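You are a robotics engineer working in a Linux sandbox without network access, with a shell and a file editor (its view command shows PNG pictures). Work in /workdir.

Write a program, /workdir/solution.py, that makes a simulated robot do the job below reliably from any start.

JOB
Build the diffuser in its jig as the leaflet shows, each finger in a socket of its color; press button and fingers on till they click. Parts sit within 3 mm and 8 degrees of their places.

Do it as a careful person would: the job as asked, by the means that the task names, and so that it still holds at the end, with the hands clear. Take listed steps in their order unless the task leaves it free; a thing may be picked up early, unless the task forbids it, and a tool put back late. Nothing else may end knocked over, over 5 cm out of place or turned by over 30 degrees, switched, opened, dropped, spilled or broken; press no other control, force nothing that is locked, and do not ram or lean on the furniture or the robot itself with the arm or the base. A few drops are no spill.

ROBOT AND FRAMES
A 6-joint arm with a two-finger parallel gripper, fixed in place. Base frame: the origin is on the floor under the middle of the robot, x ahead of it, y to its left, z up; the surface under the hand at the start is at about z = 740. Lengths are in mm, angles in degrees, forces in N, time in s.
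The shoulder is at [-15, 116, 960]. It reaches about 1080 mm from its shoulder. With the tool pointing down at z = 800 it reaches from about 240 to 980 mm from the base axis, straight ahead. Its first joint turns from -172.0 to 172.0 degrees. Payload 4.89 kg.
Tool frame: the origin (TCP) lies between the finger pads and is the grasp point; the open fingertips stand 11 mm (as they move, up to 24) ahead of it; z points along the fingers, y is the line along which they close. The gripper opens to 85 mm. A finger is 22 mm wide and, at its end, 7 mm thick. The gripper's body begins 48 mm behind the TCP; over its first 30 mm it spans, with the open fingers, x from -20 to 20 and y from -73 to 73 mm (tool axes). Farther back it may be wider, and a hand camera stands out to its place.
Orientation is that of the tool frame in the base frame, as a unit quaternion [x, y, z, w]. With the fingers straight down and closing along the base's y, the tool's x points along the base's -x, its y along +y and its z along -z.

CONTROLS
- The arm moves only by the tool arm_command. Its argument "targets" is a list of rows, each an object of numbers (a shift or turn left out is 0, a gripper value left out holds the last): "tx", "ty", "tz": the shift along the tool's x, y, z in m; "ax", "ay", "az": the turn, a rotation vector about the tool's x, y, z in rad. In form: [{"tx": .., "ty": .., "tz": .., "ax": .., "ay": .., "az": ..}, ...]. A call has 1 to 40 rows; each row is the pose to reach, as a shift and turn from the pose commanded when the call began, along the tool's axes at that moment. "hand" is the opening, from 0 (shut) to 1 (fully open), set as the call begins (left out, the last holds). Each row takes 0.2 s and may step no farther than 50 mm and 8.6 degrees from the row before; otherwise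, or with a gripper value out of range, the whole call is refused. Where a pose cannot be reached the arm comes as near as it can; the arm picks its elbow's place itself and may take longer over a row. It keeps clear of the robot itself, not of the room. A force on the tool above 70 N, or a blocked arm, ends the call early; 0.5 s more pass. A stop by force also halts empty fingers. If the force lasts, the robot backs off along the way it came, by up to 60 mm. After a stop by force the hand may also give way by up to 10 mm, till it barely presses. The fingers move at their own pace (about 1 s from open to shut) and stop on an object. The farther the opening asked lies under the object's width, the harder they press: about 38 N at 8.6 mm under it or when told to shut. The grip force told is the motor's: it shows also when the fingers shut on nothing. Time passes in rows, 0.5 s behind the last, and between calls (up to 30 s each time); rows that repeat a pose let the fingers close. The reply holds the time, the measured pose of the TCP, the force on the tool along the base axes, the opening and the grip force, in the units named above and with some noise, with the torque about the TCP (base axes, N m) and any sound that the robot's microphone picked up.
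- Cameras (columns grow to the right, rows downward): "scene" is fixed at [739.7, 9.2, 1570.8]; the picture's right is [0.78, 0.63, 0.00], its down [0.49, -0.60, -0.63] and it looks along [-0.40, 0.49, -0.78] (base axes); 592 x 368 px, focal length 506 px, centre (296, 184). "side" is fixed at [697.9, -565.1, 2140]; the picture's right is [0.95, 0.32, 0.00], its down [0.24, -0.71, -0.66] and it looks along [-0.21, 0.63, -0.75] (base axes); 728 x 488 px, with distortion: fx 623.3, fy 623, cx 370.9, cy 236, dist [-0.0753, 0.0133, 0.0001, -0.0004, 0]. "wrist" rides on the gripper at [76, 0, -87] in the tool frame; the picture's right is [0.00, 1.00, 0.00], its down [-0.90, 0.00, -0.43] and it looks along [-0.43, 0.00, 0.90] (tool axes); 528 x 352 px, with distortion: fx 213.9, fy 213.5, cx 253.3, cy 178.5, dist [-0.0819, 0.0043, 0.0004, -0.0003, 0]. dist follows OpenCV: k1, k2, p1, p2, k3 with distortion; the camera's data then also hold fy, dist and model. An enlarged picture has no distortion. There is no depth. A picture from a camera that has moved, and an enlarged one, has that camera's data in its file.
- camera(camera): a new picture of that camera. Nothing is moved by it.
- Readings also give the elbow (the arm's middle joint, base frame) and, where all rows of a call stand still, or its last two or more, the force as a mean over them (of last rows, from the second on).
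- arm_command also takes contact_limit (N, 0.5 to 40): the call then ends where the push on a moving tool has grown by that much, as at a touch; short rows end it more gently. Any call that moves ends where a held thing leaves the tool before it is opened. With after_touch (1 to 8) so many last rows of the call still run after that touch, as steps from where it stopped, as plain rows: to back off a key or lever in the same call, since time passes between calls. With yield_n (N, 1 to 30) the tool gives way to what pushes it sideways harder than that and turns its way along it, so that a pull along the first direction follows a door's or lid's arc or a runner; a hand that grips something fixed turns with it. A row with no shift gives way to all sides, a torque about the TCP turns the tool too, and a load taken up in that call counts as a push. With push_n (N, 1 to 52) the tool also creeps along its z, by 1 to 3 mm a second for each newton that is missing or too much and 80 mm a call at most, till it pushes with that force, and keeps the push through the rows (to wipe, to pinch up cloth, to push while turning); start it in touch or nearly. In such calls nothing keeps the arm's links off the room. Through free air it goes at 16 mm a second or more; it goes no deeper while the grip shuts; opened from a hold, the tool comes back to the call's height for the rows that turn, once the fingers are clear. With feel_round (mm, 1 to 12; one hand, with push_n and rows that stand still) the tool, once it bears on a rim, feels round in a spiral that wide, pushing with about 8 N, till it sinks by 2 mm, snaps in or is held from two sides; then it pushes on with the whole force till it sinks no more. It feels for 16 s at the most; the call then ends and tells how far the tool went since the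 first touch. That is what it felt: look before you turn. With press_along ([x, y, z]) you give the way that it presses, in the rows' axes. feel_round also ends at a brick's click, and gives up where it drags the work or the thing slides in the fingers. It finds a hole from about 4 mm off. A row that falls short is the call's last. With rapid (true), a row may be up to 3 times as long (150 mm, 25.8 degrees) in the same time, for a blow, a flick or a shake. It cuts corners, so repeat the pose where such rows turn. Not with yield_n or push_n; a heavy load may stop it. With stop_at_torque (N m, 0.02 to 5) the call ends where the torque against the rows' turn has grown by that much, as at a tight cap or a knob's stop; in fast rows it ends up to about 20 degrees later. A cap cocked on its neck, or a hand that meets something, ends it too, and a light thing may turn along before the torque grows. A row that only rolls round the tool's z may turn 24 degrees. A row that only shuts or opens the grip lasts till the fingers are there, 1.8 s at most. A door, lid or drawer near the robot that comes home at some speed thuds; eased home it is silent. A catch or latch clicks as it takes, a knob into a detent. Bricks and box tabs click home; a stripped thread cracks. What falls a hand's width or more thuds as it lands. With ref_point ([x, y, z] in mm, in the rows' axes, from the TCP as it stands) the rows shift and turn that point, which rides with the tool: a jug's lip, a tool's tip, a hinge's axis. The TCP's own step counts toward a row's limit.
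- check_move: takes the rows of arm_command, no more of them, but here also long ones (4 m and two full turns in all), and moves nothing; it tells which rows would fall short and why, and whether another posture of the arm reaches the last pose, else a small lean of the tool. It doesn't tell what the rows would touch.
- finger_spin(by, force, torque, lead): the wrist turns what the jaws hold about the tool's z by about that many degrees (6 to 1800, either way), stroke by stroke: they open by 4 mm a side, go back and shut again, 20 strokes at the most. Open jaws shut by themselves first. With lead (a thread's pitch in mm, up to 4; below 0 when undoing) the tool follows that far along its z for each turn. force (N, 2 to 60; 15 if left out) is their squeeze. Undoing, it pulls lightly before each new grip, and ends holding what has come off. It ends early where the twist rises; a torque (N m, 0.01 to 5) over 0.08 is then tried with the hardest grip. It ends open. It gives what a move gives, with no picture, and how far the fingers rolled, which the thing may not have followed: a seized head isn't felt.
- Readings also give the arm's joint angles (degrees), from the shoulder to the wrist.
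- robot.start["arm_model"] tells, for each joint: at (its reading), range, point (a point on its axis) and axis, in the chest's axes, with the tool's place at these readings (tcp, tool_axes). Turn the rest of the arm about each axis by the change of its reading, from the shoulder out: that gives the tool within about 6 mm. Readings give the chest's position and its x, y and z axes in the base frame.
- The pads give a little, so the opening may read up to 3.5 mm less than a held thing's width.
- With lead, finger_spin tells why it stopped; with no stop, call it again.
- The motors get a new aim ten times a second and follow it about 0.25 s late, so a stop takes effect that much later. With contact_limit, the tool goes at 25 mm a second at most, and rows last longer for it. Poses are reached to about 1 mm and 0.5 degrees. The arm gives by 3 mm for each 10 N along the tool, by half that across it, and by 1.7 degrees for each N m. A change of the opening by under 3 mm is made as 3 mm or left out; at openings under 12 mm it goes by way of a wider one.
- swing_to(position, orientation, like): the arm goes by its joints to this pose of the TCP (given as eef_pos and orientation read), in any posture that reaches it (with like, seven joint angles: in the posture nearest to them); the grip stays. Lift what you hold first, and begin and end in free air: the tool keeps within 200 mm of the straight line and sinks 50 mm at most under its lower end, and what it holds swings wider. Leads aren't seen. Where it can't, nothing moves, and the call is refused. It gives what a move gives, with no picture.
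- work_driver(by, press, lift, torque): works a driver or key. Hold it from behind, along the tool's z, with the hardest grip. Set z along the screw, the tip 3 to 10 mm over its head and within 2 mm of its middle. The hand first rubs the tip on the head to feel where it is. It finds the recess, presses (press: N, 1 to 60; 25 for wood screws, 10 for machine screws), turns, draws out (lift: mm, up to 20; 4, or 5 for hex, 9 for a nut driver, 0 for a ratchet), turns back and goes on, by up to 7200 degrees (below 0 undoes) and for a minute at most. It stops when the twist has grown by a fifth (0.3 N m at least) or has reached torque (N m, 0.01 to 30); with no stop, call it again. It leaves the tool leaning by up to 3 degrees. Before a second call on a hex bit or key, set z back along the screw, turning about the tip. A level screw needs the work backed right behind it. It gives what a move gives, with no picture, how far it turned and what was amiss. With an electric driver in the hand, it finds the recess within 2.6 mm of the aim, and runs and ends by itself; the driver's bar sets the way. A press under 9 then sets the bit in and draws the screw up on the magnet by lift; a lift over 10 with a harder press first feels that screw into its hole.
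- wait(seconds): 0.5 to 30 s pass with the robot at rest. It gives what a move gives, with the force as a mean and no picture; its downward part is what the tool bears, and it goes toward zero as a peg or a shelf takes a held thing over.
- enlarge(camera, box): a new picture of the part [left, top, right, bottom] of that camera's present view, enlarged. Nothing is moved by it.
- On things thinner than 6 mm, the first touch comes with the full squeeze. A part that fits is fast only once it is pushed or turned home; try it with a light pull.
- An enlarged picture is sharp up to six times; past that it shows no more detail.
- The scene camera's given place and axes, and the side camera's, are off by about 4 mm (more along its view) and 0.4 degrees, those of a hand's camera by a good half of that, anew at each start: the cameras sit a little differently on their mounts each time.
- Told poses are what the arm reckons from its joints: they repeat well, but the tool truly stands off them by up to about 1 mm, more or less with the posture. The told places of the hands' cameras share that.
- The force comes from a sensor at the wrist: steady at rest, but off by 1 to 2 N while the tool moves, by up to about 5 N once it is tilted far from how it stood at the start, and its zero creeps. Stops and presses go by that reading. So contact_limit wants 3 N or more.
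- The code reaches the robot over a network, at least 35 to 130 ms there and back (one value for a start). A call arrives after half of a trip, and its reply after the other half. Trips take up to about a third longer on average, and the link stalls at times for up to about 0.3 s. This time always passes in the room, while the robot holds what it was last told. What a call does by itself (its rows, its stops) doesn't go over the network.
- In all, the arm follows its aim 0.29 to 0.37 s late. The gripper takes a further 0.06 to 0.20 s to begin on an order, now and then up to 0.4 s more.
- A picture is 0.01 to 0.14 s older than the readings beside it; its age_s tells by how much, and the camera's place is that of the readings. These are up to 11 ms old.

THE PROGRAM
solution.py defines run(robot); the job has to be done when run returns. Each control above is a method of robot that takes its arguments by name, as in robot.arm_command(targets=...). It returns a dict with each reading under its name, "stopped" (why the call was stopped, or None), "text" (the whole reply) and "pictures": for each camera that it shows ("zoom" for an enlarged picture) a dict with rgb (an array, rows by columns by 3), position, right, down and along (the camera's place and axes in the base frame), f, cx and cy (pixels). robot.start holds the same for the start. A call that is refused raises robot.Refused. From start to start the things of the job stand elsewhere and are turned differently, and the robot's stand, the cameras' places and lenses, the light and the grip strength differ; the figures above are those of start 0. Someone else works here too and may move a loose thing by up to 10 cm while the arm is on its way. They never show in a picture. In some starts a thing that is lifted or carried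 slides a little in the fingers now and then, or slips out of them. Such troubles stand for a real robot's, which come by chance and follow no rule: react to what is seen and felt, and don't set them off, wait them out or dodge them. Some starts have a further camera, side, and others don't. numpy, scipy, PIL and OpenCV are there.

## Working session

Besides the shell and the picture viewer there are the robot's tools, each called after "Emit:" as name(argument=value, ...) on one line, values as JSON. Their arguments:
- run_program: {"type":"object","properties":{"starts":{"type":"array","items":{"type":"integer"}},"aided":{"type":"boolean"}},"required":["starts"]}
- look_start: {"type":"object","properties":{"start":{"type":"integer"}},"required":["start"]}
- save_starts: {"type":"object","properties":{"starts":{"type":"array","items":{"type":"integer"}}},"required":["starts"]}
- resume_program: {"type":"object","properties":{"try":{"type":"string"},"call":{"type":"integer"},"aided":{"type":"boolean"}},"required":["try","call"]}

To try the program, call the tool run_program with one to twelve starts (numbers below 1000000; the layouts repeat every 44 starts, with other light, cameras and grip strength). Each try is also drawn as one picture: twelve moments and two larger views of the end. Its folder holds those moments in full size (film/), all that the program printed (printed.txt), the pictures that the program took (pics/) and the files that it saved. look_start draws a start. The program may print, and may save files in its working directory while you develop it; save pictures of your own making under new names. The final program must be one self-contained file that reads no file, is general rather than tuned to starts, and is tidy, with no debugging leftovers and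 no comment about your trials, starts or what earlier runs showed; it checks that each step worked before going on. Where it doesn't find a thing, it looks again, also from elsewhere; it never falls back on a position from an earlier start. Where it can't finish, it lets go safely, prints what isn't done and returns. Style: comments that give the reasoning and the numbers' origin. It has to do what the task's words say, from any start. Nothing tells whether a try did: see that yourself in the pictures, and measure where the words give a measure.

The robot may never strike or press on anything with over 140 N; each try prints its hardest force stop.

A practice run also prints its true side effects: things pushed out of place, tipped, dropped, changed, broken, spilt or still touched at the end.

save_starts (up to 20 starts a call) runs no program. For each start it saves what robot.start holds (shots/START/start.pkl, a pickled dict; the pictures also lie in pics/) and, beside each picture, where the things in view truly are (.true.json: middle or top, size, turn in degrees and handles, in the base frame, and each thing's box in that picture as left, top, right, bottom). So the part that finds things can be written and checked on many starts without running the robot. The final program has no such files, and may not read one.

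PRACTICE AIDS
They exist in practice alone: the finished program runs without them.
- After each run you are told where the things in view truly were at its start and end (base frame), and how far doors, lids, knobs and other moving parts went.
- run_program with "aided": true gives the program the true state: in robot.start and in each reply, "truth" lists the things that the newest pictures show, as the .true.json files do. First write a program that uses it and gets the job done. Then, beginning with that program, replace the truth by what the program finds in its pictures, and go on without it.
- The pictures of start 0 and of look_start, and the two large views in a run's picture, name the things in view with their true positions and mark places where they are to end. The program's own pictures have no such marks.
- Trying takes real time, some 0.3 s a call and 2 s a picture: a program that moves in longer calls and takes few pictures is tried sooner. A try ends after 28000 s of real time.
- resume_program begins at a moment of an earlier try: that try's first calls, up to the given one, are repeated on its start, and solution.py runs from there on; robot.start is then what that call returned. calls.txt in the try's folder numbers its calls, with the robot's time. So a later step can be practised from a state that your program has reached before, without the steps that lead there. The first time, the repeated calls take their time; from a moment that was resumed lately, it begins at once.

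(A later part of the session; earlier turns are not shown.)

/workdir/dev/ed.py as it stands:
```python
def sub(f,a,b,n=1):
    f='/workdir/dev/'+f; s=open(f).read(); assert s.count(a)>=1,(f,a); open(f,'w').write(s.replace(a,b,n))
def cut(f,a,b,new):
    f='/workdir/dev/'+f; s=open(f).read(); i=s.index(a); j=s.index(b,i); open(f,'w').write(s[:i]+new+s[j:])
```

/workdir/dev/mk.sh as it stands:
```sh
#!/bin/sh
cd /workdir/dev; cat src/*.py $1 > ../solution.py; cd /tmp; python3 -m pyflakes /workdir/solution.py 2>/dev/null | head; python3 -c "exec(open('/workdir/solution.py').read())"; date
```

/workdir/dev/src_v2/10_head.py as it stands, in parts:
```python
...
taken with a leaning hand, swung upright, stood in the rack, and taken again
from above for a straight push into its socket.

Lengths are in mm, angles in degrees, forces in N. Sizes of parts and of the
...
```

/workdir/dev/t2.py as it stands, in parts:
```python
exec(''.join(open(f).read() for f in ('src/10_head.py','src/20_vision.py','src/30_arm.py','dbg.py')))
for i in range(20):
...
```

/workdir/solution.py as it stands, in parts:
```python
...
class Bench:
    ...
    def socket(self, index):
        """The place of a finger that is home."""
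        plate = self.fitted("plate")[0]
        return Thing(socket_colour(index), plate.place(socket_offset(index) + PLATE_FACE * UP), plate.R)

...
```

```bash
cd /workdir/dev; cat src/20_vision.py src/60_eyes.py
```

```text
# ---------------------------------------------------------------- pictures

class View:
    """A picture with its camera; mount is the camera's shift and turn from its told pose."""

    def __init__(self, picture, mount=np.zeros(6), white=np.ones(3)):
        self.told_p = np.array(picture["position"], float)
        axes = np.array([picture["right"], picture["down"], picture["along"]], float).T
        self.told_R = Rotation.from_matrix(axes).as_matrix()
        self.focal = np.array([picture["f"], picture.get("fy") or picture["f"]], float)
        self.centre = np.array([picture["cx"], picture["cy"]], float)
        self.dist = picture.get("dist")
        self.rgb = (np.asarray(picture["rgb"]) / white).astype(np.float32)
        self.size = np.array(self.rgb.shape[1::-1])
        self.remount(mount)

    def remount(self, mount):
        self.p = self.told_p + self.told_R @ mount[:3]
        self.R = self.told_R @ turn(mount[3:])

    def depth(self, points):
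        return (points - self.p) @ self.R[:, 2]

    def project(self, points):
        local = (points - self.p) @ self.R
        x, y = np.moveaxis(local[..., :2] / np.maximum(local[..., 2:], 1e-3), -1, 0)
        if self.dist is not None:
            k1, k2, p1, p2, k3 = self.dist
            rr = np.minimum(x * x + y * y, 3.5)     # the lens model folds back farther out
            k = 1 + k1 * rr + k2 * rr ** 2 + k3 * rr ** 3
            x, y = (x * k + 2 * p1 * x * y + p2 * (rr + 2 * x * x),
                    y * k + 2 * p2 * x * y + p1 * (rr + 2 * y * y))
        return self.centre + self.focal * np.stack([x, y], -1)

    def shows(self, points, margin=0.0):
        pixel = self.project(points)
        return ((pixel > margin) & (pixel < self.size - margin)).all(-1)

    def sample(self, pixels):
        """Colours at a grid of pixel positions; NaN outside the picture."""
        x, y = np.moveaxis(np.clip(pixels - 0.5, -9, 9999).astype(np.float32), -1, 0)
        return cv2.remap(self.rgb, x.copy(), y.copy(), cv2.INTER_LINEAR, borderValue=(np.nan,) * 3)

    def blank(self, points):
        """Takes what lies behind a convex body out of the picture."""
        hull = cv2.convexHull(np.rint(np.clip(self.project(points), -5e3, 5e3)).astype(np.int32))
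        self.rgb[cv2.fillConvexPoly(np.zeros(self.rgb.shape[:2], np.uint8), hull, 1) > 0] = np.nan

    def without(self, bodies, rim=2.0):
        """A copy with these bodies (their points) and a rim round them taken out."""
        view = copy.deepcopy(self)
        for points in bodies:
            view.blank(swollen(points, rim))
        return view

    def from_above(self, centre, half, step):
        """The level plane through centre, to scale: its colours and its points."""
        ticks = np.arange(-half, half + step / 2, step)
        x, y = np.meshgrid(ticks, ticks)
        points = centre + np.stack([x, y, 0 * x], -1)
        return self.sample(self.project(points)), points


def swollen(points, rim):
    return np.concatenate([points + shift for shift in rim * np.r_[np.eye(3), -np.eye(3)]])


def tone(rgb, name):
    """How much of a part's colour a pixel has. Pink is told from the red box by its blue."""
    r, g, b = np.moveaxis(rgb, -1, 0)
    if name == "pink":
        return np.minimum(r - g, 3 * (b - g))
    if name == "teal":
        return np.minimum(g - r, b - r)
    return -g if name == "dark" else g


def purity(rgb, name):
    """Tone apart from brightness: about 0.27 on a finger, under 0.05 on bench and mats."""
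    return np.nan_to_num(tone(rgb, name) / (rgb.sum(-1) + 0.1))


def disc(radius):
    return cv2.getStructuringElement(cv2.MORPH_ELLIPSE, (2 * round(radius) + 1,) * 2)


def blobs(mask, points, smallest, largest):
    """The points of each connected patch whose area (mm2) lies within the limits."""
    labels, _ = ndimage.label(mask)
    cell = norm(points[0, 1] - points[0, 0]) ** 2
    found = []
    for number, window in enumerate(ndimage.find_objects(labels), 1):
        patch = points[window][labels[window] == number]
        if smallest <= len(patch) * cell <= largest:
            found.append(patch)
    return found


def dark_spots(rgb, points, across, ratio):
    """Mask of spots up to so many mm across that are darker than all round them."""
    step = norm(points[0, 1] - points[0, 0])
    green = cv2.GaussianBlur(np.nan_to_num(rgb[..., 1]), (0, 0), 0.7)
    ground = cv2.morphologyEx(green, cv2.MORPH_CLOSE, disc(across / 2 / step))
    return (green < ratio * ground) & np.isfinite(rgb[..., 1])


# ------------------------------------------------------ fitting the models

def lathe(profile, at=(0.0, 0.0)):
    """Points on the circles of a round piece about the z axis."""
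    angle = np.linspace(0, 2 * np.pi, 72, endpoint=False)
    return np.concatenate([np.c_[at[0] + r * np.cos(angle), at[1] + r * np.sin(angle), z + 0 * angle]
                           for z, r in profile])


def socket_offset(index):
    """Socket 0 is pink and lies on the plate's x axis; the colours alternate."""
    return SOCKET_CIRCLE * heading(60 * index)


def socket_colour(index):
    return ("pink", "teal")[index % 2]


# A model is a list of convex pieces, each with the tone that is higher inside
# its outline than outside ("any" where that depends on what lies behind).
MODELS = {
    "hole": [(lathe([(0, RACK_HOLE)]), "dark")],
    "bowl": [(lathe([(RIM_TOP, RIM_INSIDE)]), "dark"), (lathe([(RIM_TOP, RIM_RADIUS)]), "any")],
    "baffle": [(lathe([(25, 4.5)]), "dark"), (lathe([(25, 8)]), "any"), (lathe([(0, 24), (3, 24)]), "any")],
    "button": [(lathe(BUTTON_BODY), "dark")],
    "plate": [(lathe([(PLATE_FACE, SOCKET_RING)], socket_offset(k)), socket_colour(k)) for k in range(6)],
    **{c: [(lathe(FINGER_PEG[c]), c), (lathe(FINGER_BODY[c]), c)] for c in FINGERS},
}


@dataclass(eq=False)
class Thing:
    """A part and its pose: p is the middle of its underside (a finger's shoulder), R's z its axis."""
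    kind: str
    p: np.ndarray
    R: np.ndarray
    match: float = 0.0      # share of the model's outline that the picture confirmed

    @property
    def axis(self):
        return self.R[:, 2]

    @property
    def upright(self):
        return self.axis[2] > 0.94

    @property
    def middle(self):
        return self.place(MIDDLE[self.kind] * UP)

    def moved(self, change):
        """After a shift along and a turn about its own axes."""
        return Thing(self.kind, self.p + self.R @ change[:3], self.R @ turn(change[3:]))

    def place(self, points):
        return self.p + points @ self.R.T

    def own(self, points):
        """Points in its own coordinates."""
        return (points - self.p) @ self.R

    def carried_by(self, tool):
        """From the tool's coordinates to the room's."""
        return Thing(self.kind, tool.place(self.p), tool.R @ self.R, self.match)

    def seen_from(self, tool):
        """From the room's coordinates to the tool's."""
        return Thing(self.kind, tool.own(self.p), tool.R.T @ self.R, self.match)


def outline(view, thing):
    """Points along the model's visible outline: (own coordinates, outward normals, tone) a piece."""
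    pieces = MODELS[thing.kind]
    pixels = [view.project(thing.place(points)).astype(np.float32) for points, _ in pieces]
    hulls = [cv2.convexHull(pixel, returnPoints=False)[:, 0] for pixel in pixels]
    scale = view.focal[0] / view.depth(thing.p)
    for k, (points, name) in enumerate(pieces):
        loop = np.append(hulls[k], hulls[k][0])
        edges = np.diff(pixels[k][loop], axis=0)
        run = np.append(0, np.cumsum(norm(edges)))
        at = np.linspace(0, run[-1], int(np.clip(run[-1] / scale / 0.8, 24, 120)), endpoint=False)
        own = np.stack([np.interp(at, run, column) for column in points[loop].T], -1)
        edge = edges[np.searchsorted(run, at, "right") - 1]
        normals = np.c_[edge[:, 1], -edge[:, 0]] / norm(edge)[:, None]
        pixel = view.project(thing.place(own))
        normals *= np.sign(((pixel - pixel.mean(0)) * normals).sum(1))[:, None]
        keep = np.ones(len(own), bool)
        if thing.kind in FINGERS:           # peg and body each cover a stretch of the other
            other = pixels[1 - k][hulls[1 - k]]
            keep = np.array([cv2.pointPolygonTest(other, tuple(u), True) < -0.4 * scale for u in pixel])
        if keep.any():
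            yield own[keep], normals[keep], name


def find_edges(view, thing, span):
    """Seeks the picture's edge within span mm of each outline point.

    Gives the points, their normals, the edge pixels, px per mm, which are real edges,
    and which are in sight at all.
    """
    found = []
    offsets = np.arange(-span - 1, span + 1.01, 0.05)
    for own, normals, name in outline(view, thing):
        world = thing.place(own)
        scale = view.focal[0] / view.depth(world)
        line = view.project(world)[:, None] + (normals * scale[:, None])[:, None] * offsets[:, None]
        colours = view.sample(line)
        blur = max(0.2, 1.2 / scale.mean()) / 0.05
        slope = -ndimage.gaussian_filter1d(tone(colours, name), blur, axis=1, order=1)
        in_sight = np.isfinite(slope[:, len(offsets) // 2])
        slope = np.nan_to_num(abs(slope) if name == "any" else slope)
        peaks = (slope[:, 1:-1] >= slope[:, :-2]) & (slope[:, 1:-1] > slope[:, 2:])
        best = 1 + (slope[:, 1:-1] * peaks * np.exp(-0.5 * (offsets[1:-1] / span) ** 2)).argmax(1)
        rows = np.arange(len(own))
        # An edge is a step of at least 3.5 % of the bench's white; grain stays under that.
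        step = slope[rows, best] * blur * np.sqrt(2 * np.pi)
        found.append((own, normals, line[rows, best], scale, in_sight & (step > 0.035), in_sight))
    return [np.concatenate(column) for column in zip(*found)]


def track(views, guess, freedom, spans=(3.0, 1.5, 0.8, 0.6)):
    """Fits a thing's outline to the pictures' edges.

    freedom is how far the guess may be off: mm along, then degrees about, its own axes.
    """
    change, freedom = np.zeros(6), np.array(freedom, float)
    for span in spans:
        edges = [find_edges(view, guess.moved(change), span) for view in views]
        real, in_sight = (np.concatenate([e[k] for e in edges]) for k in (4, 5))

        def gaps(trial):
            thing = guess.moved(trial)
            return np.concatenate([((view.project(thing.place(own)) - seen) * normals).sum(1) / scale
                                   for view, (own, normals, seen, scale, _, _) in zip(views, edges)])

        def errors(trial):
            # Far edges belong to something else and count for less and less. Neighbouring
            # points err alike, so each is trusted to 0.5 mm only against the guess.
            gap, soft = gaps(trial)[real], span / 3
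            return np.append(np.sign(gap) * soft * np.sqrt(np.log1p((gap / soft) ** 2)) / 0.5,
                             trial / freedom)

        change = least_squares(errors, change, x_scale=np.minimum(freedom, 1), max_nfev=15).x
    thing = guess.moved(change)
    thing.match = float(np.sum(real & (abs(gaps(change)) < 0.4)) / max(in_sight.sum(), len(real) / 4))
    return thing


# Freedoms of a thing that stands, of a plate, of a finger that lies (its x is down), and of anything.
STANDING, FLAT = (9, 9, 0.1, 0.1, 0.1, 0.1), (9, 9, 0.1, 0.1, 0.1, 20)
LYING, FREE = (0.1, 9, 9, 30, 0.2, 0.1), (9, 9, 9, 30, 30, 5)
# On the post; the button's one outline cannot tell height and lean as well.
ON_POST = {"baffle": (3, 3, 9, 3, 3, 0.1), "plate": (3, 3, 9, 3, 3, 9), "button": (2, 2, 0.1, 0.1, 0.1, 0.1)}


def resting_freedom(part):
    return FLAT if part.kind == "plate" else STANDING if part.upright else LYING


def lying_finger(colour, shoulder, angle, floor):
    """A finger at rest on a floor, its tip toward angle."""
    dip = FINGER_DIP[colour]
    rise = FINGER_RADIUS * np.cos(np.radians(dip)) + FINGER_BODY[colour][1][0] * np.sin(np.radians(dip))
    return Thing(colour, level(shoulder, floor + rise), turn(angle * UP) @ turn([0, 90 + dip, 0]))


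def floor_under(finger):
    """The floor that a finger would lie flat on."""
    return finger.p[2] - lying_finger(finger.kind, finger.p, 0, 0.0).p[2]


def lies_flat(finger):
    return abs(angle_between(finger.axis, UP) - 90 - FINGER_DIP[finger.kind]) < 4


def finger_along(colour, middle, axis):
    R = turn(bearing(axis) * UP) @ turn([0, angle_between(axis, UP), 0])
    return Thing(colour, middle - MIDDLE[colour] * R[:, 2], R)


def end_for_end(finger):
    """The other way in which a lying finger's patch of colour can be read."""
    shoulder = finger.place(2 * MIDDLE[finger.kind] * UP)
    return lying_finger(finger.kind, shoulder, bearing(-finger.axis), floor_under(finger))


def fingers_from_silhouettes(views, rough):
    """Likely poses of a finger that may stand, lie or lean any way, from views of two sides."""
    colour, patches = rough.kind, []
    for view in views:
        mask = ndimage.binary_opening(purity(view.rgb, colour) > 0.12, disc(2))
        if not mask.any():
            return []
        labels, _ = ndimage.label(mask)
        pixels = np.argwhere(mask)[:, ::-1] + 0.5
        # The patch with the most colour within a finger's length of where it is expected.
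        reach = 25 * view.focal[0] / view.depth(rough.middle)
        weights = np.exp(-(norm(pixels - view.project(rough.middle)) / reach) ** 2)
        pixels = pixels[labels[mask] == np.bincount(labels[mask], weights).argmax()]
        patches.append(pixels[::len(pixels) // 200 + 1])
    means = np.array([patch.mean(0) for patch in patches])
    middle = least_squares(lambda p: np.ravel([view.project(p) for view in views] - means), rough.middle).x
    # The finger is a row of balls here. They should cover the patches, and lie on them.
    heights = np.linspace(-PEG + 3, FINGER_TOP[colour] - 3, 10)
    radii = np.interp(heights, *np.transpose(FINGER_PEG[colour] + FINGER_BODY[colour]))
    random = np.random.default_rng(0)
    axes, middles = random.normal(size=(600, 3)), middle + random.normal(0, 2, (600, 3))
    for spread in (0.3, 0.15, 0.08, 0.0):
        axes /= norm(axes)[:, None]
        balls = middles[:, None] + (heights - MIDDLE[colour])[:, None] * axes[:, None]
        scores = 0
        for view, patch in zip(views, patches):
            centres, scale = view.project(balls), view.focal[0] / view.depth(middle)
            gaps = norm(centres[:, :, None] - patch) / scale
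            colours = view.sample(centres)
            scores += (gaps < radii[:, None] + 0.5).any(1).mean(1)
            scores += np.where(np.isfinite(colours[..., 0]), purity(colours, colour) > 0.12, 0.7).mean(1)
        best = np.repeat(np.argsort(-scores)[:20], 30)
        axes = axes[best] + random.normal(0, spread, (600, 3))
        middles = middles[best] + random.normal(0, 12 * spread, (600, 3))
    return [finger_along(colour, middles[k], way * axes[k]) for k in (0, 150, 300) for way in (1, -1)]


# ---------------------------------------------------------- the hand's camera

CREAM = np.array([1.12, 1.08, 1.0])     # the rack's colour against the bench's white


class Eyes:
    """Takes pictures with the hand's camera, corrected for its mount and colour cast."""

    def __init__(self, robot, arm):
        self.robot, self.arm = robot, arm
        self.mount, self.white = np.zeros(6), np.full(3, 170.0)
        self.lens = View(robot.start["pictures"]["wrist"])      # kept in tool coordinates
        self.lens.p, self.lens.R = CAMERA_AT, arm.tool.R.T @ self.lens.R
        self.offsets = []

    def view(self, reply):
        """The told camera place can stand 2 mm off the told tool, the same way in any pose.

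        Turning the hand would double that error, so it is taken out; the mean is free of noise.
        """
        self.arm.reading = {**self.arm.reading, **reply}
        picture, = reply["pictures"].values()
        self.offsets.append(picture["position"] - self.arm.tool.place(CAMERA_AT))
        return View({**picture, "position": picture["position"] - np.mean(self.offsets, 0)}, self.mount, self.white)

    def whole(self):
        return self.view(self.robot.camera(camera="wrist"))

    def zoom(self, points, lowest_row=np.inf):
        """An enlargement round the points; past six times it would show no more."""
        pixels = self.lens.project(self.arm.tool.own(points))
        pixels = np.clip(pixels, 0, np.minimum(self.lens.size, (np.inf, lowest_row)))
        low, high = pixels.min(0), pixels.max(0)
        half = self.lens.size / 2 * np.clip(((high - low + 8) / self.lens.size).max(), 1 / 6, 1)
        middle = np.clip((low + high) / 2, half, self.lens.size - half)
        box = np.rint(np.r_[middle - half, middle + half]).astype(int).tolist()
        return self.view(self.robot.enlarge(camera="wrist", box=box))

    def patch(self, centre, radius):
        """A picture of the bench round a point."""
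        return self.zoom(centre + lathe([(0, radius)]), self.lens.centre[1] + TIP_LINE * self.lens.focal[1])

    def close_up(self, thing, rim=5.0):
        """A picture of a thing, with the hand's own fingers blanked out."""
        view = self.zoom(swollen(solid_points(thing), rim))
        gap, tip = self.arm.width / 2 - 0.8, tip_lead(self.arm.width) + 0.8
        for low, high in (((-12, gap, tip - 40), (12, gap + 17, tip)), ((-20, gap + 2, -60), (20, gap + 34, tip - 40))):
            for side in (1, -1):
                view.blank(self.arm.tool.place(box_points(low, high, 99) * [1, side, 1]))
        return view

    def balance(self, view, rack):
        board = view.from_above(rack.p + RACK_TOP * UP, 30, 2.0)[0]
        self.white = self.white * np.nanmedian(board, axis=(0, 1)) / CREAM

    @staticmethod
    def sight_holes(view, rack):
        """The numbers of the rack's open holes in a picture, and their pixels."""
        rgb, points = view.from_above(rack.p + RACK_TOP * UP, 80, 0.5)
        spots = [patch.mean(0) for patch in blobs(dark_spots(rgb, points, 20, 0.75), points, 55, 130)]
        holes, sighted = rack.place(RACK_HOLES), {}
        for spot in spots:
            number = int(norm(holes - spot).argmin())
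            hole = track([view], Thing("hole", spot, np.eye(3)), STANDING, (1.5, 0.8, 0.6))
            if norm(holes[number] - spot) < 15 and hole.match > 0.8:
                sighted[number] = view.project(hole.p)
        return sighted

    def calibrate(self, sightings, rack):
        """Solves for the mount and the rack's pose so that all pictures agree on the holes."""
        def errors(values):
            holes = rack.moved(np.r_[values[6:9], 0, 0, values[9]]).place(RACK_HOLES)
            misses = []
            for view, sighted in sightings:
                view.remount(values[:6])
                misses += [(view.project(holes[k]) - pixel) * view.depth(holes[k]) / view.focal
                           for k, pixel in sighted.items()]
            # Holes are found to 0.2 mm; the task gives the mount as off by about 2.5 mm and 0.25 degrees.
            return np.r_[np.ravel(misses) / 0.2, values / [2.5, 2.5, 4, 0.25, 0.25, 0.25, 30, 30, 10, 10]]

        fit = least_squares(errors, np.r_[self.mount, np.zeros(4)], loss="soft_l1", f_scale=2.0)
        self.mount = fit.x[:6]
        return rack.moved(np.r_[fit.x[6:9], 0, 0, fit.x[9]]), 0.2 * np.sqrt(np.mean(fit.fun[:-10] ** 2))
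```

```bash
cd /workdir/dev; cat > x2.py <<'E'
exec(open('/workdir/dev/ed.py').read())
sub('src/10_head.py','''from above for a straight push into its socket.
''','''from above for a straight push into its socket. One that leaves the hand no
room for that is first rolled clear or laid in the open.
''')
E
python3 x2.py; ./mk.sh; awk 'length>120' ../solution.py; grep -n -i "trial\b\|start [0-9]\|debug\|open(\|pickle\|truth" ../solution.py; wc -l ../solution.py; md5sum ../solution.py; cp ../solution.py final_a.py
```

```text
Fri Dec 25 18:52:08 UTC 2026
342:        def gaps(trial):
343:            thing = guess.moved(trial)
347:        def errors(trial):
350:            gap, soft = gaps(trial)[real], span / 3
352:                             trial / freedom)
1957 ../solution.py
7a1906090ee9c44a2897b679b70b1fbf  ../solution.py
```

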